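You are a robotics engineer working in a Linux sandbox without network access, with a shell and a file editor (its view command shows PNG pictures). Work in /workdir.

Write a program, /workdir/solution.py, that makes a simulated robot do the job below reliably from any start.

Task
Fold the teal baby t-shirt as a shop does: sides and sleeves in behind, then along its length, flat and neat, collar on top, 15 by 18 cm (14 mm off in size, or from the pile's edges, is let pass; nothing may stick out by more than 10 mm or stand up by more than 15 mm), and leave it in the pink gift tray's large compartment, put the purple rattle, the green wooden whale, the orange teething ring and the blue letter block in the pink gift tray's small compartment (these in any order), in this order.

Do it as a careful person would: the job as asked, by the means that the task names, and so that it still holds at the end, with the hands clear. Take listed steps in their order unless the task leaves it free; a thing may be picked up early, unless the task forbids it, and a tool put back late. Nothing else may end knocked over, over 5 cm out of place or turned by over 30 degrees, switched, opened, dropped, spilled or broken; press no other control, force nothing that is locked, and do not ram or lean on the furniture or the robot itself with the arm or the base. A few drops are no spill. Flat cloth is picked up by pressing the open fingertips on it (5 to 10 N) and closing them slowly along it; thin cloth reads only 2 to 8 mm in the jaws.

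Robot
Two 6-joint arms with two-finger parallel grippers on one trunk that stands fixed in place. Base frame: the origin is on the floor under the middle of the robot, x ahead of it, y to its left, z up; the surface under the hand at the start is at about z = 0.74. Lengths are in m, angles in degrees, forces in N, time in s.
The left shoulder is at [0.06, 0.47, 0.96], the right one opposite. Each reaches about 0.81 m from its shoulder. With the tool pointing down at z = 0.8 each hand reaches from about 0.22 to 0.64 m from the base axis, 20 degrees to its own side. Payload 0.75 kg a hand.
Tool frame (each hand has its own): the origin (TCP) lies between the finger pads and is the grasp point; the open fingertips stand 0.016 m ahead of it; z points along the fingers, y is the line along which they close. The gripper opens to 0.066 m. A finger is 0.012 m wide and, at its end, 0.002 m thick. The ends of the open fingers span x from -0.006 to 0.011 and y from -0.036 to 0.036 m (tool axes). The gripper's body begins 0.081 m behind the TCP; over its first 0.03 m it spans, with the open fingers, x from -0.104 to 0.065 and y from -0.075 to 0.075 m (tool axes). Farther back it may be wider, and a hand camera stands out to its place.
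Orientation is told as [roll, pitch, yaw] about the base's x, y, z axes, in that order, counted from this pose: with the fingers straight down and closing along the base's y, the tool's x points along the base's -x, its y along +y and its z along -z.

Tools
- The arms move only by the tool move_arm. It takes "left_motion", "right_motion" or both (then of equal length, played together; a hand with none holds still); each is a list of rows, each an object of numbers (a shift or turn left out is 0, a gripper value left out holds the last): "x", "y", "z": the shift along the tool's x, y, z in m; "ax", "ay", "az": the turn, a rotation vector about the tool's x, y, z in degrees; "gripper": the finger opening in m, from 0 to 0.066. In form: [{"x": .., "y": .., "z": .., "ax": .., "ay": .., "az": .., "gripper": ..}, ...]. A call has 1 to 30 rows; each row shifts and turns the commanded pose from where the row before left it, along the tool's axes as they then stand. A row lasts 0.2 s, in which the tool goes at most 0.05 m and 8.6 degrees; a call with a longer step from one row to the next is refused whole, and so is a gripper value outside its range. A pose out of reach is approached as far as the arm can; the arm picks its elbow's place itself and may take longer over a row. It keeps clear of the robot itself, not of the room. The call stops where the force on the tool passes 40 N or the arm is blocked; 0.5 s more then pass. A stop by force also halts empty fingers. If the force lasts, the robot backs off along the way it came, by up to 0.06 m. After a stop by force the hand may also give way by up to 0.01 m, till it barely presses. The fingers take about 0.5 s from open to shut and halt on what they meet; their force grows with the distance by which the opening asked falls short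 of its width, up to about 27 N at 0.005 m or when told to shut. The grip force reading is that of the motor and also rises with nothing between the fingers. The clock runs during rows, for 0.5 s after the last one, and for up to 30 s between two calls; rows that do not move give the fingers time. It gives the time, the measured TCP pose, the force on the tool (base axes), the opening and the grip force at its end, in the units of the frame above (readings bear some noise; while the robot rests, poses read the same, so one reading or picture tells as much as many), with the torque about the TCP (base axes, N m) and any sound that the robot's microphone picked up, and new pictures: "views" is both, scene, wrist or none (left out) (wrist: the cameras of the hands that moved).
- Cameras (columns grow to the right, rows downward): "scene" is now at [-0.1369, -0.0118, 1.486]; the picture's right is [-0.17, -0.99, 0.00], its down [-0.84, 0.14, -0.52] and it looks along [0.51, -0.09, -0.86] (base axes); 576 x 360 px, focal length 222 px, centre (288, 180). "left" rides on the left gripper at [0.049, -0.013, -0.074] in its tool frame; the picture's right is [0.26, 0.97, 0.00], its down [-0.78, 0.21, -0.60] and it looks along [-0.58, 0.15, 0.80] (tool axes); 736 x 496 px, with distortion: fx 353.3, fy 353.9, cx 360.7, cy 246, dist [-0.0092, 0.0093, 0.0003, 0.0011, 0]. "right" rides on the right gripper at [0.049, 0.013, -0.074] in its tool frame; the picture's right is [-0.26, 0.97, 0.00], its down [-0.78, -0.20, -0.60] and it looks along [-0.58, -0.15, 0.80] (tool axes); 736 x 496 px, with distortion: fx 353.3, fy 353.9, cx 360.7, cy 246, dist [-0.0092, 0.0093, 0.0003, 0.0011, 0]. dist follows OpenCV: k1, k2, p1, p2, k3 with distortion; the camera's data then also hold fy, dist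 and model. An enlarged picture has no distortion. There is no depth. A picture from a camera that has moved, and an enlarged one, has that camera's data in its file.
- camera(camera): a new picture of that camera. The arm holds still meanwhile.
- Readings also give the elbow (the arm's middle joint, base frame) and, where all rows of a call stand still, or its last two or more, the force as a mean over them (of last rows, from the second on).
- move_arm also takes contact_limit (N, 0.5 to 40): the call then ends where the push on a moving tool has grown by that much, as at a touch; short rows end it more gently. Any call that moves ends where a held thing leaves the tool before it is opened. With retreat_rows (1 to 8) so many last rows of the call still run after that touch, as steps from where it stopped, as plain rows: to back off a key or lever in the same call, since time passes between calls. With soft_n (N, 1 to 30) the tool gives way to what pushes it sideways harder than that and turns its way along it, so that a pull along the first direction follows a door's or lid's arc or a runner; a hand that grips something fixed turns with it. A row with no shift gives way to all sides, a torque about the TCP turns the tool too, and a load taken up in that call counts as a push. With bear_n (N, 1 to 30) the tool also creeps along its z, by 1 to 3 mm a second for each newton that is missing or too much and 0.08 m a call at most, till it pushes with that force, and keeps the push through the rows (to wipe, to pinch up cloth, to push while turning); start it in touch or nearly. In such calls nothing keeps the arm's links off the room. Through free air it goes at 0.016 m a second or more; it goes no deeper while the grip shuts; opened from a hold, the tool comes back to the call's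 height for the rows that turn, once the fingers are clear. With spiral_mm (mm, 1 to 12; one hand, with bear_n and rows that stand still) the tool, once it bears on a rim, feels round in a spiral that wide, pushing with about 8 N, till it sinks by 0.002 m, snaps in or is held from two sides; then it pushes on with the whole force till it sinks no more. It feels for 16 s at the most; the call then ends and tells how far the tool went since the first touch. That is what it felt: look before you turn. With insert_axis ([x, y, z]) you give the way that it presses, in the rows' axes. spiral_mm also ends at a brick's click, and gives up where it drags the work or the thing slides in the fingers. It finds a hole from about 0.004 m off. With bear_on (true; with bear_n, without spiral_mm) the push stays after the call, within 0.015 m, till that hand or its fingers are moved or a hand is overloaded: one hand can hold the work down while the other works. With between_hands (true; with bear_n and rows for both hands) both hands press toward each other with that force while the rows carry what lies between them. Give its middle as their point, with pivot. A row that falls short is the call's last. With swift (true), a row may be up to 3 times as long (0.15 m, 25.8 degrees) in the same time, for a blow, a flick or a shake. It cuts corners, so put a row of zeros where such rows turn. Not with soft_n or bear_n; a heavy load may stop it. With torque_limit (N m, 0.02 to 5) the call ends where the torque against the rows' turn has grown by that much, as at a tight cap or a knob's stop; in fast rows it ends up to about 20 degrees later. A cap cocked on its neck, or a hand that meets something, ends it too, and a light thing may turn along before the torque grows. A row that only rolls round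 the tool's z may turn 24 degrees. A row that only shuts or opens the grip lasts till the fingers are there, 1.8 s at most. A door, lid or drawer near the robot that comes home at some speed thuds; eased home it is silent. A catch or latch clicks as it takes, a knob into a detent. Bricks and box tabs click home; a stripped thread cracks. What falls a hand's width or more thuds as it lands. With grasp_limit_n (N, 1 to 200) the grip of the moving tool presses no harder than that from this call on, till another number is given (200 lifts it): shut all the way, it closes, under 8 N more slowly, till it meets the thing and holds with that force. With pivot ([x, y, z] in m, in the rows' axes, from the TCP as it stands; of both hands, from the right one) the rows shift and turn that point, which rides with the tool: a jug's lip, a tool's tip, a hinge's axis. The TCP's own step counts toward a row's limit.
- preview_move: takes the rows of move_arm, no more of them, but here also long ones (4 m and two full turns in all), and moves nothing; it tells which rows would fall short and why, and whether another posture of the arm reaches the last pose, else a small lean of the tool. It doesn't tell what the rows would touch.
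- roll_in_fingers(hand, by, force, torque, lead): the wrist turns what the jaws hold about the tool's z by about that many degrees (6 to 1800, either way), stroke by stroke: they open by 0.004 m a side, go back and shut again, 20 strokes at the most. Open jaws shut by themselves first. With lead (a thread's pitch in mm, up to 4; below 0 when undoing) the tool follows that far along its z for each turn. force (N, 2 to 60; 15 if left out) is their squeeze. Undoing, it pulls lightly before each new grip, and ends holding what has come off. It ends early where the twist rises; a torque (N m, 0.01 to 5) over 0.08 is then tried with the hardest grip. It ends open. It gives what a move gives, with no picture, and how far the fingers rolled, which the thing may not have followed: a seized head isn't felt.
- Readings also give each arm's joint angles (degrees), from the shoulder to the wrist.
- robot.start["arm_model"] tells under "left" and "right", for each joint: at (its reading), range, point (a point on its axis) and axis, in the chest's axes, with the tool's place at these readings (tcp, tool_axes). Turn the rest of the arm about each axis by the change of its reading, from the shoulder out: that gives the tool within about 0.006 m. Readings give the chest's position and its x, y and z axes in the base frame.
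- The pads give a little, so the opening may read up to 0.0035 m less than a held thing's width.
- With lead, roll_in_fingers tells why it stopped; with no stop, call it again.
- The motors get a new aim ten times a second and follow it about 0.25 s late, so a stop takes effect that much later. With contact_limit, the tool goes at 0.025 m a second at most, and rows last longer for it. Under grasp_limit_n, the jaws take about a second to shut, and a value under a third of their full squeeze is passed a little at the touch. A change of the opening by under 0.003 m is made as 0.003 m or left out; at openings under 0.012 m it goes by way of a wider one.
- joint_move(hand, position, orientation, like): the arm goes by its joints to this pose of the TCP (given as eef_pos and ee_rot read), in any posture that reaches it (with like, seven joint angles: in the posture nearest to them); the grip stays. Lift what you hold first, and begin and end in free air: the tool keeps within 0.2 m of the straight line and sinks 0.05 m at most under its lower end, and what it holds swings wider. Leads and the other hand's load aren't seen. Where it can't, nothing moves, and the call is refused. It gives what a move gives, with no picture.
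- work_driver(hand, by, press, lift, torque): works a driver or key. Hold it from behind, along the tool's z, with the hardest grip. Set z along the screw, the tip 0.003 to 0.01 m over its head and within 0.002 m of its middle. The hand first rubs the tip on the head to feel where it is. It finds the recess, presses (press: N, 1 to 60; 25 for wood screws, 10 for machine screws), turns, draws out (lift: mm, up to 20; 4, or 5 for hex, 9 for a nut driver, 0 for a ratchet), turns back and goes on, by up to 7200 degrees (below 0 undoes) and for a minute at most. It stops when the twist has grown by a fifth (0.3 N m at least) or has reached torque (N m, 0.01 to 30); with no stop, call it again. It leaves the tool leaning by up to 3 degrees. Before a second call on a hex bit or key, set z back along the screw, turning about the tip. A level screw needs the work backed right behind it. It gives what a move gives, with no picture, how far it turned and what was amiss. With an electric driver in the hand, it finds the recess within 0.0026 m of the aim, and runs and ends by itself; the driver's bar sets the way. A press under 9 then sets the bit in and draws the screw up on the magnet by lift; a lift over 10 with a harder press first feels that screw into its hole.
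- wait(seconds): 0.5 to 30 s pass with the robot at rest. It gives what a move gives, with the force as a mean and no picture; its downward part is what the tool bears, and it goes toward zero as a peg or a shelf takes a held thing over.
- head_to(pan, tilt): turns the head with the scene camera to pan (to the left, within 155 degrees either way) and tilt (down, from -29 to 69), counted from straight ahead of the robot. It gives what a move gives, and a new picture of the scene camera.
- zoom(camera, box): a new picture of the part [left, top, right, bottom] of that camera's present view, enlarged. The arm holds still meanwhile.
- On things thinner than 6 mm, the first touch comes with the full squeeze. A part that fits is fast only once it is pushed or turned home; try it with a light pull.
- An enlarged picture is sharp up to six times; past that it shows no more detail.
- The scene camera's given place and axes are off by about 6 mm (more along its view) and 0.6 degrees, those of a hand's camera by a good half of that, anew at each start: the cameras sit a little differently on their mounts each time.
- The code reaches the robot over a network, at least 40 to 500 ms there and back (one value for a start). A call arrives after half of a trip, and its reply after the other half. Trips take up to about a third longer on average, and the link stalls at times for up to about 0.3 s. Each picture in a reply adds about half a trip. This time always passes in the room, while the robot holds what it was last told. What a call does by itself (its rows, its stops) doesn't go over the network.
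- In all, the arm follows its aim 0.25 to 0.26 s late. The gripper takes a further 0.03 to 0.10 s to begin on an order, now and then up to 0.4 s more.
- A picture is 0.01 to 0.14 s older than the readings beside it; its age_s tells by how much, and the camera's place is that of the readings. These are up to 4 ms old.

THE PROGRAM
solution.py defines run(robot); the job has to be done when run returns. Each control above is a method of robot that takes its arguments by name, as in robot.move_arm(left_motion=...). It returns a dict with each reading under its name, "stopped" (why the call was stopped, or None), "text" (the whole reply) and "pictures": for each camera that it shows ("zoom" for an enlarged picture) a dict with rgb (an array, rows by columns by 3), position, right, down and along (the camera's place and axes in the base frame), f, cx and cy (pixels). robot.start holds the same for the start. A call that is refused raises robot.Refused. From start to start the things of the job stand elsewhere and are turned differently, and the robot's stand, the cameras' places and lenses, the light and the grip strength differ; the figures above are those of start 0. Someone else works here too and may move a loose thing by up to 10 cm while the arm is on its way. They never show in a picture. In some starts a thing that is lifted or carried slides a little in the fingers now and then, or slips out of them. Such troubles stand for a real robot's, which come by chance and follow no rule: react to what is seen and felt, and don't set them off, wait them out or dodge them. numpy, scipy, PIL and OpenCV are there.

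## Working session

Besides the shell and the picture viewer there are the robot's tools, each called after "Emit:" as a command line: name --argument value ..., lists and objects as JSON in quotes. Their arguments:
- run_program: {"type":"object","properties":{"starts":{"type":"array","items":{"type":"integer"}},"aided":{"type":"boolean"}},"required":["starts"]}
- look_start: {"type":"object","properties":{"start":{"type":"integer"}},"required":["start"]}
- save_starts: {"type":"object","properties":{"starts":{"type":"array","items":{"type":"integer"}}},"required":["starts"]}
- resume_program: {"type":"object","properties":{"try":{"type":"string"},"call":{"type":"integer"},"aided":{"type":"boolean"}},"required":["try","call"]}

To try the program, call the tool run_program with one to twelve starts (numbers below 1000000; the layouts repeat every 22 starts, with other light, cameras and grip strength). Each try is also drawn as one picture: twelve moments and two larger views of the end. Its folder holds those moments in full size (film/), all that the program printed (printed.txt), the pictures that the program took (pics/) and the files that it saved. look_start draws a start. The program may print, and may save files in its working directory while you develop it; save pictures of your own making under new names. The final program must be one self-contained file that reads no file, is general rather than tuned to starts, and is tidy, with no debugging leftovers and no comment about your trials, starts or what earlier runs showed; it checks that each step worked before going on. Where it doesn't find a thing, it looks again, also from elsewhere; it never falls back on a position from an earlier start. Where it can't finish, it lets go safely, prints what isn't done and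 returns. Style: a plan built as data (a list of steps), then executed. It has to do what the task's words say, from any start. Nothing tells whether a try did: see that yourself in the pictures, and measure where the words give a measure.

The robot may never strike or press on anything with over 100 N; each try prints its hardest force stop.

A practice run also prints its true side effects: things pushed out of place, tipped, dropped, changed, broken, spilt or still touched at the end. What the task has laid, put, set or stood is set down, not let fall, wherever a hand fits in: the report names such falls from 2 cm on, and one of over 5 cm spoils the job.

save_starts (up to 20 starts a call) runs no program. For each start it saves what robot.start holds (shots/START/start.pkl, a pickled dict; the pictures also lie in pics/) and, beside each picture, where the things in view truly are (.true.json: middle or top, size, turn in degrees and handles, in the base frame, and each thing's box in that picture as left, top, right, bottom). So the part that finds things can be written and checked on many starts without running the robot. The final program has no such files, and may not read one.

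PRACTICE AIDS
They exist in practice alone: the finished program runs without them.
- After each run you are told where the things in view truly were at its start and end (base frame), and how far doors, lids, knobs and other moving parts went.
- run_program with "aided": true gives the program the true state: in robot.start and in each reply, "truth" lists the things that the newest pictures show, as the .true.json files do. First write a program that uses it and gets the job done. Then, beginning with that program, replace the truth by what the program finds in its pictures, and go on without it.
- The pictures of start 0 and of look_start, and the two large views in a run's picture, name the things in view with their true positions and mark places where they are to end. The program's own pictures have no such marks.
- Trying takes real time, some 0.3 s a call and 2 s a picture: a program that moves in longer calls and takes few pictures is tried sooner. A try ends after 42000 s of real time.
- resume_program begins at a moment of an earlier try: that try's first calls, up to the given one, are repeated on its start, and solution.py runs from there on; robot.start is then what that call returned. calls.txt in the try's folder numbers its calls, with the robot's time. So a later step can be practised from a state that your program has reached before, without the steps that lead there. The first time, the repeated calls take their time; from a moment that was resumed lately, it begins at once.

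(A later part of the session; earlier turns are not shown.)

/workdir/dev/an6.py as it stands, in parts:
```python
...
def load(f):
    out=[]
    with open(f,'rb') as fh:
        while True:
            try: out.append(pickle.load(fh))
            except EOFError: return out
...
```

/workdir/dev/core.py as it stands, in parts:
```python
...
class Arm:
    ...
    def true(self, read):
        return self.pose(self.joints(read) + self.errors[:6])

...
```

```bash
cd /workdir; cat dev/cloth.py; echo ------; cat dev/e8.py; echo ------; cat dev/e10.py
```

```text
# ------------------------------------------------------------ cloth moves

def lower(rig, poses, heights, opening=None):
    """Bring the hands down over their poses in stages, trimming away what they miss sideways."""
    def above(height):
        return {hand: rig.arms[hand].leaned(tip + height * UP, axes) if height > 0.05 else (tip + height * UP, axes)
                for hand, (tip, axes) in poses.items()}
    rig.go(above(0.075), above(heights[0]), opening=opening)
    for height in heights[1:]:
        for hand in poses:
            arm = rig.arms[hand]
            arm.trim = np.clip(arm.trim + 0.8 * (arm.aim[0] - rig.where(hand)[0]) * (1, 1, 0), -0.012, 0.012)
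        rig.go(above(height), step=0.01)


def press(rig, poses, force):
    """Press the fingertips down: lightly first, then in full from the height at which they have come to rest."""
    def pushing(push):
        return {hand: rig.arms[hand].pushing(pose, -push * UP) for hand, pose in poses.items()}
    rig.go(poses, pushing(min(force, 3)), step=0.006, rest=1)
    poses = {hand: (tip + UP * np.clip(rig.where(hand)[0][2] - tip[2] - 0.001, -0.003, 0.006), axes)
             for hand, (tip, axes) in poses.items()}
    rig.go(pushing(force), step=0.006, rest=1)


def withdraw(rig, hands):
    """Lift the hands and park them, the one nearer to the robot first."""
    for hand in hands:
        rig.arms[hand].trim = np.zeros(3)
    rig.go({hand: rig.arms[hand].leaned(rig.arms[hand].aim[0] * (1, 1, 0) + (TABLE + 0.1) * UP, rig.arms[hand].aim[1])
            for hand in hands}, step=0.02)
    first = min(hands, key=lambda hand: rig.arms[hand].aim[0][0])
    tip, axes = rig.arms[first].aim
    rig.go({first: (tip + vec(0, 0.14 * SIDE[first], 0.03), axes)}, {hand: park_pose(hand) for hand in hands}, step=0.04)


def between(first, last, share):
    return Frame(*(first.origin + share * (last.origin - first.origin))[:2],
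                 first.angle + share * wrap(last.angle - first.angle))


def slide(rig, frame, goal, spots):
    """Press the open hands on the cloth at {hand: (u, v, height)} and slide it from its frame to the goal."""
    def poses(at):
        return {hand: rig.arms[hand].level(at.at(*spot), at.angle - 45 * SIDE[hand]) for hand, spot in spots.items()}
    start, end = poses(frame), poses(goal)
    lower(rig, start, [0.035, 0.015], OPEN)
    press(rig, start, 4)
    offsets = {hand: rig.where(hand)[0] - start[hand][0] for hand in spots}
    rig.go(*[{hand: rig.arms[hand].pushing(pose, -4 * UP) for hand, pose in poses(between(frame, goal, k)).items()}
             for k in (1 / 3, 2 / 3, 1)], step=0.012, spin=3)
    misses = {hand: (end[hand][0] + offsets[hand] - rig.where(hand)[0]) * (1, 1, 0) for hand in spots}
    rig.go({hand: (rig.arms[hand].aim[0] + misses[hand], rig.arms[hand].aim[1]) for hand in spots}, step=0.012)
    withdraw(rig, list(spots))


def pinch(rig, grasps, width, force):
    """Pinch up an edge with each hand, {hand: (point for the inner finger, outward direction, tool axes)}."""
    poses = {hand: (point + out * width / 2, axes) for hand, (point, out, axes) in grasps.items()}
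    lower(rig, poses, [0.036, 0.02, 0.009], width)
    press(rig, poses, force)
    for h in grasps: rig.snap_hand('press', h)  #dbg
    for _ in range(3):
        start = max(map(rig.opening, grasps))
        if not rig.jaws(grasps, [*np.arange(start - 0.005, 0.008, -0.005), 0.0, 0.0]):
            break
    for h in grasps: rig.snap_hand('shut', h)  #dbg
    return all(rig.opening(hand) > 0.0008 for hand in grasps)


def rolled(axes, out, degrees):
    """The axes turned so that the finger on the outward side stands lower."""
    return turn(np.radians(degrees) * np.cross(UP, out)) @ axes


def carry_over(rig, starts, ends, apex, rows=18):
    """Take pinched cloth along arches, from the start poses to the end poses."""
    paths = {}
    for hand in starts:
        (first, axes), (last, end_axes) = starts[hand], ends[hand]
        rise, path = apex * np.linalg.norm(last - first) / 2, []
        for k in np.linspace(0, 1, rows + 1)[1:]:
            share = (1 - np.cos(np.pi * k)) / 2
            tip = first + (last - first) * share + UP * (rise * np.sin(np.pi * k) + 0.008 * (1 - k))
            path.append((*rig.arms[hand].leaned(tip, axes @ turn(rotvec(axes.T @ end_axes) * share)), None))
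        paths[hand] = path
        rig.arms[hand].trim = np.zeros(3)
    rig.go({hand: path[0][:2] for hand, path in paths.items()}, step=0.015)
    rig.play({hand: path[1:] for hand, path in paths.items()})


def folded_outline(folds):
    """The shirt's outline, cut along the folds {side: (slope, offset)}."""
    polygon = SHIRT
    for side, line in folds.items():
        beyond, cut = side * polygon[:, 1] - np.polyval(line, polygon[:, 0]), []
        for k, point in enumerate(polygon):
            if beyond[k] * beyond[k - 1] < 0:
                cut.append(point + (polygon[k - 1] - point) * beyond[k] / (beyond[k] - beyond[k - 1]))
            if beyond[k] <= 0:
                cut.append(point)
        polygon = np.array(cut)
    return polygon


def measure_fold(rig, guess, folds, side, tag='half'):
    """The shirt's frame as its other half shows it, and the line of the fold on this side (None if hidden)."""
    view = rig.look(guess.at(0.17, 0), 0.6)
    rig.keep(view, tag)  #dbg
    points, shirt = view.points(cloth_edge(view, count=400), CLOTH), guess
    outline = folded_outline({other: line for other, line in folds.items() if other != side})
    for _ in range(2):
        shirt, share = fit_outline(points[side * shirt.local(points)[:, 1] < 0.02], outline, shirt, 0.006)
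    u, v = shirt.local(points).T
    on_fold = (side * v > 0.04) & (u > 0.02) & (u < 0.31)
    line = np.polyfit(u[on_fold], side * v[on_fold], 1) if on_fold.sum() > 10 else None
    rig.note(tag, shirt, round(share, 2), len(points), 'fold', None if line is None else (np.round(np.polyval(line, [0.03, 0.24]), 4), np.round([u[on_fold].min(), u[on_fold].max()], 2)))  #dbg
    return shirt, line
------

def start_no(): return int(os.getcwd().split('start')[-1])

def fold_side(rig, shirt, folds, hand, P, line=(0, 0.076), under=(0.006, 0.006)):
    s = SIDE[hand]; other = OTHER[hand]; a = shirt.angle
    grasps, creases = {}, {}
    for h, (u, v), skew, z in ((hand, (0.229, 0.197), 32, under[0]), (other, (P['hu'], 0.1356), 0, under[1])):
        out = unit(a + s * (90 + skew))
        point = shirt.at(u, s * v, 0.002) - out * P['depth']
        creases[h] = *shirt.local(point), skew, z
        axes = rig.arms[h].leaned(point + 0.01 * out, rolled(orient(a + s * skew), out, P['roll']), a)[1]
        grasps[h] = point, out, axes
    def ends(shirt, short, high):
        poses = {}
        for h, (u, v, skew, z) in creases.items():
            goal = shirt.at(u, s * (2 * np.polyval(line, u) + P['slack'] + short) - v, z + 0.006 + high)
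            poses[h] = rig.arms[h].level(goal, shirt.angle - s * skew)
            if h == other: poses[h] = goal, rolled(poses[h][1], s * shirt.v, -P['eroll'])
        return poses
    ok = pinch(rig, grasps, P['depth'] + P['gap'], P['press'])
    rig.note('tilts', [rig.lean(g[2]) for g in grasps.values()], [rig.lean(e[1]) for e in ends(shirt, 0, 0).values()])
    carry_over(rig, {h: (rig.where(h)[0], g[2]) for h, g in grasps.items()}, ends(shirt, 0.02, 0.012), P['apex'])
    shirt, _ = measure_fold(rig, shirt, folds, s, 'short')
    rig.go(ends(shirt, 0, 0), step=0.008)
    for h in grasps: rig.snap_hand('end', h)
    rig.jaws(grasps, [0.012, 0.024, 0.024])
    withdraw(rig, HANDS)
    shirt, folds[s] = measure_fold(rig, shirt, folds, s, 'done'); rig.note(rig.thing('shirt')['top_z'])
    return shirt

def work_frame(s, hu, ang=22, x=0.278, y=0.056):
    p = vec(x, s * y, 0) - Frame(0, 0, s * ang).at(hu, s * 0.13)
    return Frame(p[0], p[1], s * ang)

def run(robot):
    rig = Rig(robot); k = start_no() // 22
    shirt = survey(rig); folds = {}
    P = dict(depth=0.014, gap=0.006, press=6, hu=0.03, apex=0.7, roll=8, slack=0.01, eroll=0)
    P.update({0: {}, 1: dict(depth=0.019), 2: dict(depth=0.011, eroll=25), 3: dict(roll=4, press=8), 4: dict(roll=12, eroll=25), 5: dict(hu=0.018, eroll=25, apex=0.9)}[k])
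    goal = work_frame(1, P['hu'])
    slide(rig, shirt, goal, {h: (0.17, 0.09 * SIDE[h], 0.004) for h in HANDS})
    shirt = find_shirt(rig); rig.note('goal', goal, 'got', shirt)
    shirt = fold_side(rig, shirt, folds, 'left', P)
    goal = work_frame(-1, P['hu'], 14)
    slide(rig, shirt, goal, {'left': (0.23, 0.05, 0.010), 'right': (0.12, -0.095, 0.004)})
    shirt, line = measure_fold(rig, goal, folds, 1, 'slid'); rig.note('goal', goal)
    shirt = fold_side(rig, shirt, folds, 'right', P, np.array([0, 0.152]) - folds[1], (0.014, 0.006))
------

def find_strip(rig, guess, folds, beyond=-1, tag='strip'):
    view = rig.keep(rig.look(guess.at(0.17, 0), 0.6), tag)
    points = view.points(cloth_edge(view, count=400), CLOTH)
    shirt, share = fit_outline(points[guess.local(points)[:, 0] > beyond], folded_outline(folds), guess, 0.006)
    rig.note(tag, shirt, share)
    return shirt

def fold_length(rig, shirt, folds, P):
    a = shirt.angle; grasps = {}
    sides = {h: SIDE[h] * (np.polyval(folds[SIDE[h]], 0.01) - P['inset']) for h in HANDS}
    shift = (np.polyval(folds[1] - folds[-1], 0.33) - np.polyval(folds[1] - folds[-1], 0.01)) / 2
    for h in HANDS:
        axes = orient(a - SIDE[h] * 90, P['tilt'])
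        grasps[h] = shirt.at(P['depth'], sides[h], 0.005), -shirt.u, rolled(axes, -shirt.u, P['roll'])
    pinch(rig, grasps, P['depth'] + P['gap'], P['press'])
    for h in HANDS: rig.arms[h].trim = np.zeros(3)
    lifted = {h: (shirt.at(0.025, sides[h], 0.04), grasps[h][2]) for h in HANDS}
    rig.go(lifted, step=0.012)
    shirt = find_strip(rig, shirt, folds, 0.12, 'lifted')
    ends = {h: rig.arms[h].leaned(shirt.at(P['end'], sides[h] + shift, 0.024), orient(shirt.angle - SIDE[h] * 90, P['tilt']), a) for h in HANDS}
    rig.note('tilts', [rig.lean(e[1]) for e in ends.values()])
    carry_over(rig, lifted, ends, P['apex'], 22)
    rig.settle(HANDS, 0.003, (1, 1, 0), 1)
    rig.jaws(grasps, [0.014, 0.03, 0.03])
    rig.go({h: rig.arms[h].leaned(rig.arms[h].aim[0] + vec(0, 0.015 * SIDE[h], 0.07), rig.arms[h].aim[1]) for h in HANDS}, step=0.02)
    for h in HANDS: rig.arms[h].trim = np.zeros(3)
    rig.go({h: park_pose(h) for h in HANDS}, step=0.04)
    return shirt

def find_pack(rig, guess, ground=None, floor=TABLE, tag='pack'):
    """guess: origin in the middle of the near edge."""
    view = rig.keep(rig.look(guess.at(0.09, 0), 0.4), tag)
    points = view.points(cloth_edge(view, ground and ground(view), count=400), floor + 0.008)
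    u, v = guess.local(points).T
    near = (abs(v) < 0.055) & (u < 0.06)
    slope, offset = np.polyfit(v[near], u[near], 1)
    lines = [np.polyfit(u[k], v[k], 1) for s in (1, -1) for k in [(s * v > 0.04) & (u > offset + 0.02) & (u < offset + 0.13)]]
    middle = np.mean(lines, 0)
    pack = Frame(*guess.at(offset, np.polyval(middle, offset))[:2], guess.angle + np.degrees(middle[0]))
    u, v = pack.local(points).T
    rig.note(tag, pack, 'end skew %.1f' % np.degrees(slope + middle[0]), 'len', np.round([u.min(), u.max()], 3), 'wid', np.round([v.min(), v.max()], 3), rig.thing('shirt'))
    return pack

def lay_in(rig, pack, tray, P):
    h = 'right'; arm = rig.arms[h]
    point = pack.at(P['depth'], 0, 0.007)
    axes = rolled(orient(pack.angle + 90), -pack.u, P['roll'])
    axes = arm.leaned(point - 0.02 * pack.u + 0.01 * UP, axes, pack.angle + 90)[1]
    lean = np.degrees(np.arcsin(axes[:, 2] @ pack.v))
    rig.note('lean', lean)
    pinch(rig, {h: (point, -pack.u, axes)}, P['depth'] + P['gap'], P['press'])
    arm.trim = np.zeros(3)
    hang = P['hang']
    def arc(k):
        return np.sin(k * np.pi / 2) ** (2 / P['p']), np.cos(k * np.pi / 2) ** (2 / P['p'])
    up = orient(pack.angle + 90, lean)
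    rig.go(*[{h: arm.leaned(pack.at(0.02 + 0.3 * hang * (1 - arc(k)[0]), 0, 0.012 + (hang + 0.03) * arc(k)[1]), up)} for k in (0.8, 0.6, 0.4, 0.2, 0)], step=0.015)
    rig.snap('hang', rig.where(h)[0] - 0.07 * UP, 0.45); rig.snap_hand('hang', h)
    axes = orient(tray.angle + 90, lean)
    end = 0.107 - 0.017 - P['depth']
    tail = end - hang
    high = hang + 0.085
    rig.go({h: arm.leaned(pack.at(0.02, -0.06, high), up)}, {h: (tray.at(tail + 0.01, 0, high), axes)}, step=0.02, spin=4)
    rig.snap('over', rig.where(h)[0] - 0.07 * UP, 0.45)
    rig.go({h: (tray.at(tail, 0, hang + 0.025), axes)}, step=0.012)
    rig.settle([h], 0.003, (1, 1, 1), 1)
    rig.snap('low', rig.where(h)[0] - 0.07 * UP, 0.45)
    rig.go(*[{h: (tray.at(tail + hang * arc(k)[0], 0, 0.016 + (hang - 0.012) * arc(k)[1]), axes)} for k in np.linspace(0.1, 1, 10)], step=0.012)
    rig.settle([h], 0.003, (1, 1, 0), 1)
    rig.snap('laid', tray.at(0, 0), 0.4); rig.snap_hand('laid', h)
    rig.jaws([h], [0.016, 0.03, 0.04, 0.04])
    rig.snap_hand('open', h)
    rig.go(rig.shifted([h], 0.004 * tray.u + 0.03 * UP), rig.shifted([h], 0.004 * tray.u + 0.09 * UP), step=0.012)
    rig.go({h: arm.leaned(tray.at(0.1, 0.0, 0.16), orient(tray.angle))}, step=0.03); rig.snap_hand('done', h)
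    rig.go({h: park_pose(h)}, step=0.04)
    rig.snap('done', tray.at(0, 0), 0.35); rig.note(rig.thing('shirt'))

def true_tray(rig):
    rig.look(vec(0.5, -0.35, 0.74), 0.6)
    t = rig.thing('large compartment')
    return Frame(*t['top'][:2], t['yaw'] + 90)

def run(robot):
    rig = restored(robot, '012_start114')
    folds = {1: np.polyfit([0.03, 0.24], [0.084, 0.0749], 1), -1: np.polyfit([0.03, 0.24], [0.0812, 0.0809], 1)}
    shirt = find_strip(rig, Frame(0.2811, 0.0599, -11.5), folds)
    P = dict(depth=0.022, gap=0.007, press=8, roll=8, tilt=28, inset=0.024, end=0.322, apex=0.55)
    shirt = fold_length(rig, shirt, folds, P)
    pack = find_pack(rig, Frame(*shirt.at(0.175, 0)[:2], shirt.angle))
    lay_in(rig, pack, true_tray(rig), dict(depth=0.032, gap=0.01, roll=9, press=8, hang=0.15, p=1.55))
```

```bash
cd /workdir; cat dev/e11.py; echo ------; cat dev/e14.py; echo -----; cat dev/sheet.py
```

```text
def find_strip(rig, guess, folds, beyond=-1, tag='strip'):
    view = rig.keep(rig.look(guess.at(0.17, 0), 0.6), tag)
    points = view.points(cloth_edge(view, count=400), CLOTH)
    shirt, share = fit_outline(points[guess.local(points)[:, 0] > beyond], folded_outline(folds), guess, 0.006)
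    rig.note(tag, shirt, share)
    return shirt

def fold_length(rig, shirt, folds, P):
    a = shirt.angle; grasps = {}
    sides = {h: SIDE[h] * (np.polyval(folds[SIDE[h]], 0.01) - P['inset']) for h in HANDS}
    shift = (np.polyval(folds[1] - folds[-1], 0.33) - np.polyval(folds[1] - folds[-1], 0.01)) / 2
    for h in HANDS:
        axes = orient(a - SIDE[h] * 90, P['tilt'])
        grasps[h] = shirt.at(P['depth'], sides[h], 0.005), -shirt.u, rolled(axes, -shirt.u, P['roll'])
    pinch(rig, grasps, P['depth'] + P['gap'], P['press'])
    for h in HANDS: rig.arms[h].trim = np.zeros(3)
    lifted = {h: (shirt.at(0.025, sides[h], 0.04), grasps[h][2]) for h in HANDS}
    rig.go(lifted, step=0.012)
    shirt = find_strip(rig, shirt, folds, 0.12, 'lifted')
    ends = {h: rig.arms[h].leaned(shirt.at(P['end'], sides[h] + shift, 0.024), orient(shirt.angle - SIDE[h] * 90, P['tilt']), a) for h in HANDS}
    rig.note('tilts', [rig.lean(e[1]) for e in ends.values()])
    carry_over(rig, lifted, ends, P['apex'], 22)
    rig.settle(HANDS, 0.003, (1, 1, 0), 1)
    rig.jaws(grasps, [0.014, 0.03, 0.03])
    rig.go({h: rig.arms[h].leaned(rig.arms[h].aim[0] + vec(0, 0.015 * SIDE[h], 0.07), rig.arms[h].aim[1]) for h in HANDS}, step=0.02)
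    for h in HANDS: rig.arms[h].trim = np.zeros(3)
    rig.go({h: park_pose(h) for h in HANDS}, step=0.04)
    return shirt

def find_pack(rig, guess, ground=None, floor=TABLE, tag='pack'):
    """guess: origin in the middle of the near edge."""
    view = rig.keep(rig.look(guess.at(0.09, 0), 0.4), tag)
    points = view.points(cloth_edge(view, ground and ground(view), count=400), floor + 0.008)
    u, v = guess.local(points).T
    near = (abs(v) < 0.055) & (u < 0.06)
    slope, offset = np.polyfit(v[near], u[near], 1)
    lines = [np.polyfit(u[k], v[k], 1) for s in (1, -1) for k in [(s * v > 0.04) & (u > offset + 0.02) & (u < offset + 0.13)]]
    middle = np.mean(lines, 0)
    pack = Frame(*guess.at(offset, np.polyval(middle, offset))[:2], guess.angle + np.degrees(middle[0]))
    u, v = pack.local(points).T
    rig.note(tag, pack, 'end skew %.1f' % np.degrees(slope + middle[0]), 'len', np.round([u.min(), u.max()], 3), 'wid', np.round([v.min(), v.max()], 3), rig.thing('shirt'))
    return pack

def true_tray(rig):
    rig.look(vec(0.5, -0.2, 0.74), 0.9)
    t = rig.thing('large compartment')
    return Frame(*t['top'][:2], t['yaw'] + 90)


def slide_pack(rig, pack, goal):
    h = 'left'; arm = rig.arms[h]
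    def pose(at): return arm.level(at.at(0.08, 0.012, 0.012), at.angle - 45)
    lower(rig, {h: pose(pack)}, [0.04, 0.02], OPEN)
    press(rig, {h: pose(pack)}, 5)
    offset = rig.where(h)[0] - pose(pack)[0]
    rig.go(*[{h: arm.pushing((tip + offset * UP, axes), -5 * UP)} for k in (1 / 3, 2 / 3, 1) for tip, axes in [pose(between(pack, goal, k))]], step=0.012, spin=3)
    miss = (pose(goal)[0] + offset - rig.where(h)[0]) * (1, 1, 0)
    rig.go(rig.shifted([h], miss), step=0.012)
    arm.trim = np.zeros(3)
    rig.go({h: arm.leaned(pose(goal)[0] + 0.08 * UP, pose(goal)[1])}, step=0.02)
    rig.go({h: park_pose(h)}, step=0.04)

def drag_tray(rig, tray, goal):
    h = 'right'; arm = rig.arms[h]
    def pose(at): return at.at(0.02, -0.0935, 0.03), orient(at.angle)
    lower(rig, {h: pose(tray)}, [0.05, 0.03, 0.0], 0.03)
    rig.jaws([h], [0.015, 0.0, 0.0], grasp_limit_n=15)
    rig.snap_hand('wall', h)
    rig.go(*[{h: pose(between(tray, goal, k))} for k in (1 / 3, 2 / 3, 1)], step=0.016, spin=3)
    rig.settle([h], 0.003, (1, 1, 0), 1)
    rig.jaws([h], [0.024, 0.024], grasp_limit_n=200)
    rig.go(rig.shifted([h], 0.09 * UP), step=0.02); arm.trim = np.zeros(3)
    rig.go({h: park_pose(h)}, step=0.04)

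def lay_in(rig, pack, tray, P):
    def poses(at, u, height, roll=0):
        return {h: rig.arms[h].leaned(at.at(u, SIDE[h] * P['v'], height), rolled(orient(at.angle - 90 * SIDE[h], P['tilt']), -at.u, roll), at.angle - 90 * SIDE[h]) for h in HANDS}
    grasps = {h: (tip, -pack.u, axes) for h, (tip, axes) in poses(pack, P['depth'], 0.008, P['roll']).items()}
    rig.note('tilts', [rig.lean(g[2]) for g in grasps.values()])
    pinch(rig, grasps, P['depth'] + P['gap'], P['press'])
    for h in HANDS: rig.arms[h].trim = np.zeros(3)
    rig.go(poses(pack, 0.015, 0.04), poses(pack, 0.02, 0.12), poses(pack, 0.02, 0.19), step=0.015)
    rig.snap('hang', pack.at(0.02, 0, 0.12), 0.45); rig.snap_hand('hang', 'right')
    rig.go(poses(tray, -0.135, 0.22), step=0.02, spin=4)
    rig.go(poses(tray, -0.135, 0.17), step=0.015)
    rig.snap('low', tray.at(-0.1, 0, 0.08), 0.45)
    rig.go(*[poses(tray, u, z) for u, z in ((-0.107, 0.155), (-0.05, 0.11), (-0.01, 0.07))], step=0.012)
    rig.snap('half', tray.at(-0.05, 0, 0.03), 0.4); rig.snap_hand('half', 'right')
    rig.go(*[poses(tray, u, z) for u, z in ((0.025, 0.035), (0.058, 0.017))], step=0.01)
    rig.settle(HANDS, 0.003, (1, 1, 0), 1)
    rig.snap('laid', tray.at(0, 0), 0.4); rig.snap_hand('laid', 'right')
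    rig.jaws(HANDS, [0.016, 0.03, 0.04, 0.04])
    rig.go(poses(tray, 0.06, 0.05), poses(tray, 0.06, 0.12), step=0.012)
    for h in HANDS: rig.arms[h].trim = np.zeros(3)
    rig.go({h: park_pose(h) for h in HANDS}, step=0.04)
    rig.snap('done', tray.at(0, 0), 0.35); rig.note(rig.thing('shirt'), rig.thing('large compartment'))

def run(robot):
    rig = restored(robot, '014_start114')
    pack = find_pack(rig, Frame(0.4473, 0.0186, -7.8))
    goal = Frame(0.37, 0.12, 0)
    slide_pack(rig, pack, goal)
    pack = find_pack(rig, goal)
    home = true_tray(rig)
    drag_tray(rig, home, Frame(0.41, -0.085, 0))
    tray = true_tray(rig); rig.note(home, tray); rig.snap('tray', vec(0.45, 0, 0.74), 0.7)
    lay_in(rig, pack, tray, dict(depth=0.03, gap=0.01, roll=9, press=8, v=0.05, tilt=30))
    drag_tray(rig, true_tray(rig), home)
    rig.note(true_tray(rig)); rig.snap('home', home.at(0, 0), 0.35); rig.note(rig.thing('shirt'))
------

def run(robot):
    rig = Rig(robot)
    shirt = survey(rig)
    truth = {}
    for tag, p, w in (('all', vec(0.45, 0.03, TABLE), 1.4), ('toys', vec(0.45, 0.36, TABLE), 0.95), ('tray', vec(0.48, -0.33, TABLE), 0.7)):
        rig.snap(tag, p, w); truth.update({t['name']: t for t in rig.truth})
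    rig.go({'left': (vec(0.16, 0.70, 1.0), orient(45))}, step=0.04)
    rig.snap('toys2', vec(0.45, 0.36, TABLE), 0.95); truth.update({t['name']: t for t in rig.truth})
    rig.truth = list(truth.values()); pickle.dump(truth, open('truth.pkl', 'wb'))
    arm = rig.arms['left']
    for name in ('rattle', 'whale', 'ring', 'letter block'):
        rig.truth = list(truth.values())
        c = vec(*rig.thing(name)['centre'])
        rig.go({'left': (vec(0.2, 0.70, 1.0), orient(45))}, step=0.04)
        rig.snap(name[:4], c, 0.2)
        tip = c + 0.09 * UP; tip[0] = max(tip[0], 0.27)
        rig.go({'left': arm.leaned(tip + 0.05 * UP, orient(0))}, {'left': arm.leaned(tip, orient(0))}, step=0.04, rest=1)
        rig.snap_hand(name[:4], 'left')
-----
import sys, glob, cv2, numpy as np, os
import os
if os.path.exists("/workdir/tmp/a.png"): os.remove("/workdir/tmp/a.png")
def sheet(files, out, cols=3, w=576):
    ims=[]
    for f in files:
        im=cv2.imread(f); h=int(w*360/576)
        k=min(w/im.shape[1],h/im.shape[0]); im=cv2.resize(im,None,fx=k,fy=k,interpolation=cv2.INTER_AREA if k<1 else cv2.INTER_CUBIC)
        c=np.zeros((h,w,3),np.uint8); c[:im.shape[0],:im.shape[1]]=im[:h,:w]
        lab=os.path.basename(os.path.dirname(f))[:14]+' '+os.path.basename(f)[:-4]
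        cv2.putText(c,lab,(4,14),0,0.45,(0,0,0),3); cv2.putText(c,lab,(4,14),0,0.45,(255,255,255),1); ims.append(c)
    while len(ims)%cols: ims.append(np.zeros_like(ims[0]))
    cv2.imwrite(out,np.vstack([np.hstack(ims[i:i+cols]) for i in range(0,len(ims),cols)]))
if __name__=='__main__':
    cols=int(sys.argv[1]); w=int(sys.argv[2]); files=[f for p in sys.argv[3:] for f in sorted(glob.glob(p))]
    sheet(files,'/workdir/tmp/a.png',cols,w); print(len(files))
```

```bash
cd /workdir; python3 dev/sheet.py 4 480 'runs/020_start*/d001_all.jpg'; cp tmp/a.png tmp/b.png; ls runs/020_start1; python3 - <<'E'
import pickle
t=pickle.load(open('/workdir/runs/020_start1/truth.pkl','rb'))
for k,v in t.items(): print(k,v)
E
```

```text
8
calls.txt
d001_all.jpg
d002_toys.jpg
d003_tray.jpg
d004_toys2.jpg
d005_ratt.jpg
d006_ratt_l.jpg
d007_whal.jpg
d008_whal_l.jpg
d009_ring.jpg
d010_ring_l.jpg
d011_lett.jpg
d012_lett_l.jpg
film
film.png
log.txt
pics
printed.txt
solution.py
trace.pkl
truth.pkl
views.pkl
pink gift tray's large compartment {'name': "pink gift tray's large compartment", 'top': [0.423, -0.335, 0.744], 'size': [0.184, 0.214], 'yaw': -97.0}
teal baby t-shirt {'name': 'teal baby t-shirt', 'centre': [0.382, 0.014, 0.742], 'corners': [[0.208, -0.132, 0.742], [0.482, -0.189, 0.743], [0.456, 0.228, 0.743], [0.192, 0.137, 0.745]], 'top_z': 0.749, 'own_corners': [[0.208, -0.132, 0.742], [0.192, 0.137, 0.745], [0.456, 0.228, 0.743], [0.482, -0.189, 0.743]], 'lies_open': 1.0, 'neck': [0.542, 0.024, 0.742]}
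purple rattle {'name': 'purple rattle', 'centre': [0.27, 0.326, 0.756], 'size': [0.096, 0.036, 0.031], 'yaw': -88.0, 'tilt': 0, 'foot_top_z': [0.74, 0.771]}
pink gift tray's small compartment {'name': "pink gift tray's small compartment", 'top': [0.588, -0.356, 0.744], 'size': [0.184, 0.114], 'yaw': -97.0}
green wooden whale {'name': 'green wooden whale', 'centre': [0.506, 0.343, 0.75], 'size': [0.063, 0.02, 0.032], 'yaw': 159.0, 'tilt': 90, 'foot_top_z': [0.74, 0.76]}
orange teething ring {'name': 'orange teething ring', 'centre': [0.348, 0.274, 0.748], 'size': [0.052, 0.049, 0.016], 'yaw': 103.0, 'tilt': 0, 'foot_top_z': [0.74, 0.756]}
blue letter block {'name': 'blue letter block', 'centre': [0.479, 0.502, 0.758], 'size': [0.036, 0.036, 0.036], 'yaw': 92.0, 'tilt': 0, 'foot_top_z': [0.74, 0.776]}
pink gift tray {'name': 'pink gift tray', 'centre': [0.48, -0.343, 0.765], 'size': [0.19, 0.336, 0.05], 'yaw': -97.0, 'tilt': 0, 'foot_top_z': [0.74, 0.79]}
green puzzle box {'name': 'green puzzle box', 'centre': [0.34, -0.755, 0.758], 'size': [0.075, 0.055, 0.036], 'yaw': -93.0, 'tilt': 0, 'foot_top_z': [0.74, 0.776]}
blue marble box {'name': 'blue marble box', 'centre': [0.24, -0.755, 0.758], 'size': [0.07, 0.05, 0.036], 'yaw': -85.0, 'tilt': 0, 'foot_top_z': [0.74, 0.776]}
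orange jacks box {'name': 'orange jacks box', 'centre': [0.44, -0.765, 0.755], 'size': [0.062, 0.044, 0.03], 'yaw': -83.0, 'tilt': 0, 'foot_top_z': [0.74, 0.77]}
```

View /workdir/tmp/b.png

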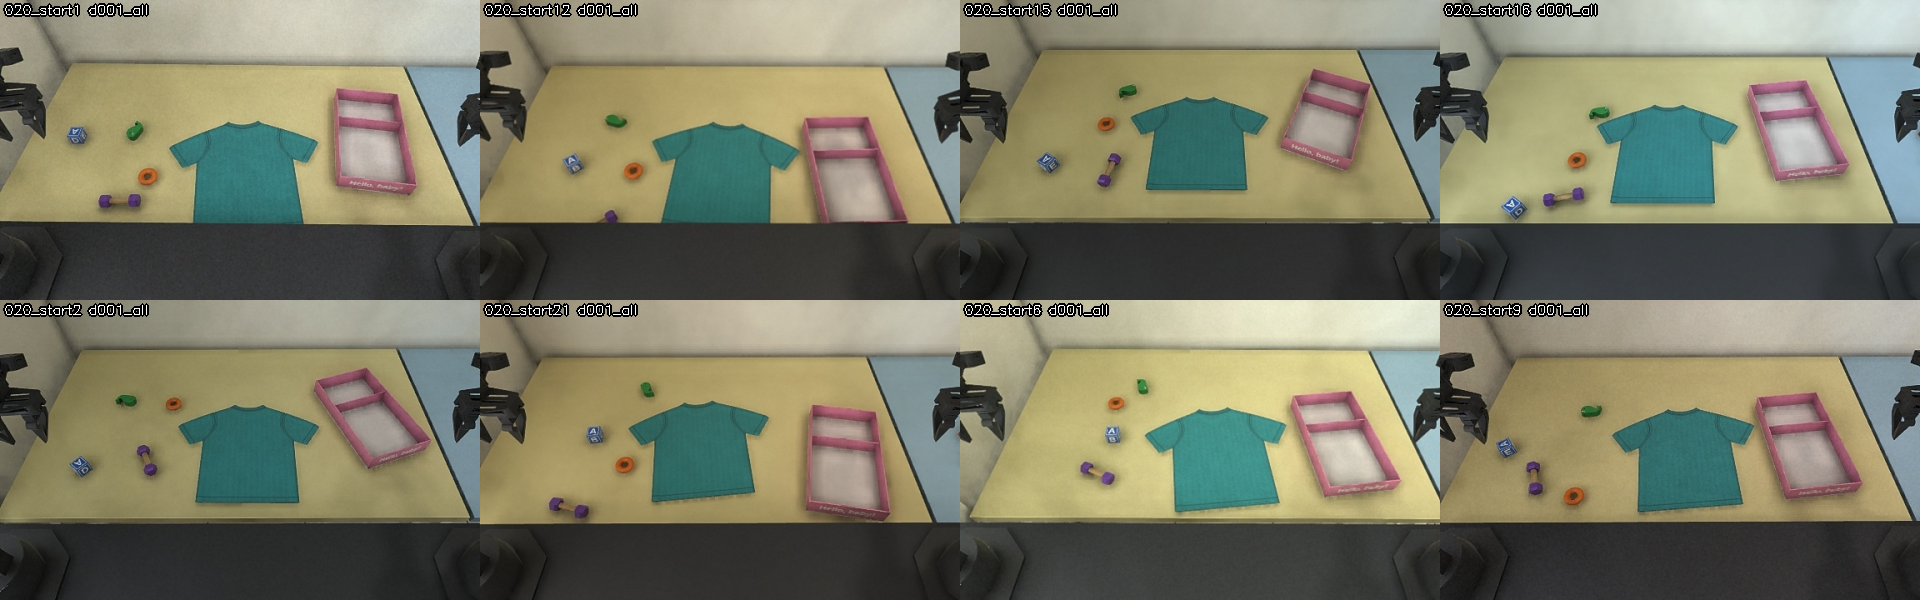

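```bash
cd /workdir; python3 dev/sheet.py 8 240 'runs/020_start1/d0[01][0-9]_[rwl]*.jpg' 'runs/020_start12/d0[01][0-9]_[rwl]*.jpg' 'runs/020_start15/d0[01][0-9]_[rwl]*.jpg' 'runs/020_start16/d0[01][0-9]_[rwl]*.jpg' 'runs/020_start2/d0[01][0-9]_[rwl]*.jpg' 'runs/020_start21/d0[01][0-9]_[rwl]*.jpg' 'runs/020_start6/d0[01][0-9]_[rwl]*.jpg' 'runs/020_start9/d0[01][0-9]_[rwl]*.jpg'; cp tmp/a.png tmp/b.png; python3 - <<'E'
import json,glob
for s in range(22):
    f=glob.glob(f'/workdir/shots/{s}/pics/*scene.true.json')[0]
    d=json.load(open(f))
    T=d if isinstance(d,list) else d.get('things',d)
    o=[]
    for t in T:
        n=t['name']
        if n.endswith('shirt'): o.append('shirt hem(%.3f,%.3f)'%((t['own_corners'][0][0]+t['own_corners'][1][0])/2,(t['own_corners'][0][1]+t['own_corners'][1][1])/2))
        elif n.endswith('large compartment'): o.append('L(%.2f,%.2f,%d)'%(*t['top'][:2],t['yaw']+90))
        elif n.split()[-1] in('rattle','whale','ring','block'): o.append('%s(%.2f,%.2f,%d)%s'%(n.split()[-1][:3],*t['centre'][:2],t['yaw'],t['size'] if s<2 else ''))
    print(s,*sorted(o))
E
```

```text
64
0 L(0.47,-0.37,10) blo(0.43,0.34,-48)[0.036, 0.036, 0.036] rat(0.34,0.40,14)[0.096, 0.036, 0.031] rin(0.41,0.23,60)[0.052, 0.049, 0.016] shirt hem(0.263,0.009) wha(0.65,0.30,-63)[0.063, 0.02, 0.032]
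1 L(0.42,-0.34,-7) blo(0.48,0.50,92)[0.036, 0.036, 0.036] rat(0.27,0.33,-88)[0.096, 0.036, 0.031] rin(0.35,0.27,103)[0.052, 0.049, 0.016] shirt hem(0.200,0.003) wha(0.51,0.34,159)[0.063, 0.02, 0.032]
2 L(0.52,-0.38,20) blo(0.38,0.47,141) rat(0.41,0.29,-153) rin(0.63,0.25,97) shirt hem(0.278,0.011) wha(0.65,0.41,-99)
3 L(0.45,-0.35,-11) blo(0.55,0.41,83) rat(0.38,0.47,67) rin(0.39,0.29,-120) shirt hem(0.268,0.051) wha(0.54,0.30,-32)
4 L(0.45,-0.38,13) blo(0.47,0.47,-139) rat(0.36,0.43,87) rin(0.61,0.30,-146) shirt hem(0.261,0.005) wha(0.73,0.29,135)
5 L(0.44,-0.31,4) blo(0.32,0.46,94) rat(0.30,0.30,17) rin(0.36,0.40,-88) shirt hem(0.264,0.093) wha(0.45,0.38,-2)
6 L(0.41,-0.38,7) blo(0.49,0.28,-87) rat(0.36,0.30,-117) rin(0.63,0.30,-101) shirt hem(0.264,-0.046) wha(0.71,0.23,-164)
7 L(0.43,-0.32,-10) blo(0.40,0.46,-31) rat(0.32,0.30,-83) rin(0.41,0.26,-81) shirt hem(0.250,0.034) wha(0.49,0.39,81)
8 L(0.50,-0.33,-9) blo(0.32,0.51,-119) rat(0.35,0.39,83) rin(0.57,0.35,-93) shirt hem(0.290,0.082) wha(0.69,0.24,156)
9 L(0.40,-0.33,7) blo(0.44,0.53,35) rat(0.34,0.42,-158) rin(0.29,0.30,179) shirt hem(0.258,0.002) wha(0.60,0.32,97)
10 L(0.45,-0.33,-12) blo(0.37,0.46,127) rat(0.29,0.34,100) rin(0.36,0.30,73) shirt hem(0.283,0.044) wha(0.46,0.32,-51)
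11 L(0.38,-0.33,-16) blo(0.35,0.48,140) rat(0.36,0.38,83) rin(0.43,0.32,-74) shirt hem(0.207,0.031) wha(0.49,0.43,133)
12 L(0.31,-0.32,2) blo(0.39,0.43,-52) rat(0.21,0.32,126) rin(0.37,0.27,24) shirt hem(0.201,0.039) wha(0.55,0.35,71)
13 L(0.38,-0.30,-5) blo(0.46,0.50,169) rat(0.33,0.38,-42) rin(0.61,0.33,134) shirt hem(0.237,0.006) wha(0.69,0.22,9)
14 L(0.42,-0.37,16) blo(0.42,0.47,46) rat(0.33,0.29,-163) rin(0.45,0.35,46) shirt hem(0.268,0.066) wha(0.69,0.40,-18)
15 L(0.52,-0.33,-25) blo(0.39,0.45,59) rat(0.37,0.28,169) rin(0.54,0.32,-156) shirt hem(0.315,0.040) wha(0.69,0.28,-66)
16 L(0.46,-0.31,7) blo(0.25,0.44,146) rat(0.29,0.33,103) rin(0.41,0.32,100) shirt hem(0.275,0.075) wha(0.58,0.29,-78)
17 L(0.41,-0.29,2) blo(0.48,0.44,-83) rat(0.33,0.33,6) rin(0.55,0.23,-157) shirt hem(0.199,0.078) wha(0.61,0.35,-125)
18 L(0.35,-0.32,0) blo(0.36,0.50,36) rat(0.27,0.36,-81) rin(0.44,0.33,159) shirt hem(0.275,0.066) wha(0.53,0.34,-61)
19 L(0.45,-0.34,-2) blo(0.41,0.46,29) rat(0.43,0.38,-168) rin(0.46,0.30,174) shirt hem(0.281,0.030) wha(0.60,0.30,18)
20 L(0.46,-0.36,10) blo(0.45,0.43,-73) rat(0.35,0.34,-110) rin(0.57,0.30,-52) shirt hem(0.242,0.046) wha(0.69,0.34,-13)
21 L(0.35,-0.30,-10) blo(0.49,0.40,-83) rat(0.26,0.41,-107) rin(0.39,0.29,-143) shirt hem(0.292,0.070) wha(0.69,0.28,26)
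```

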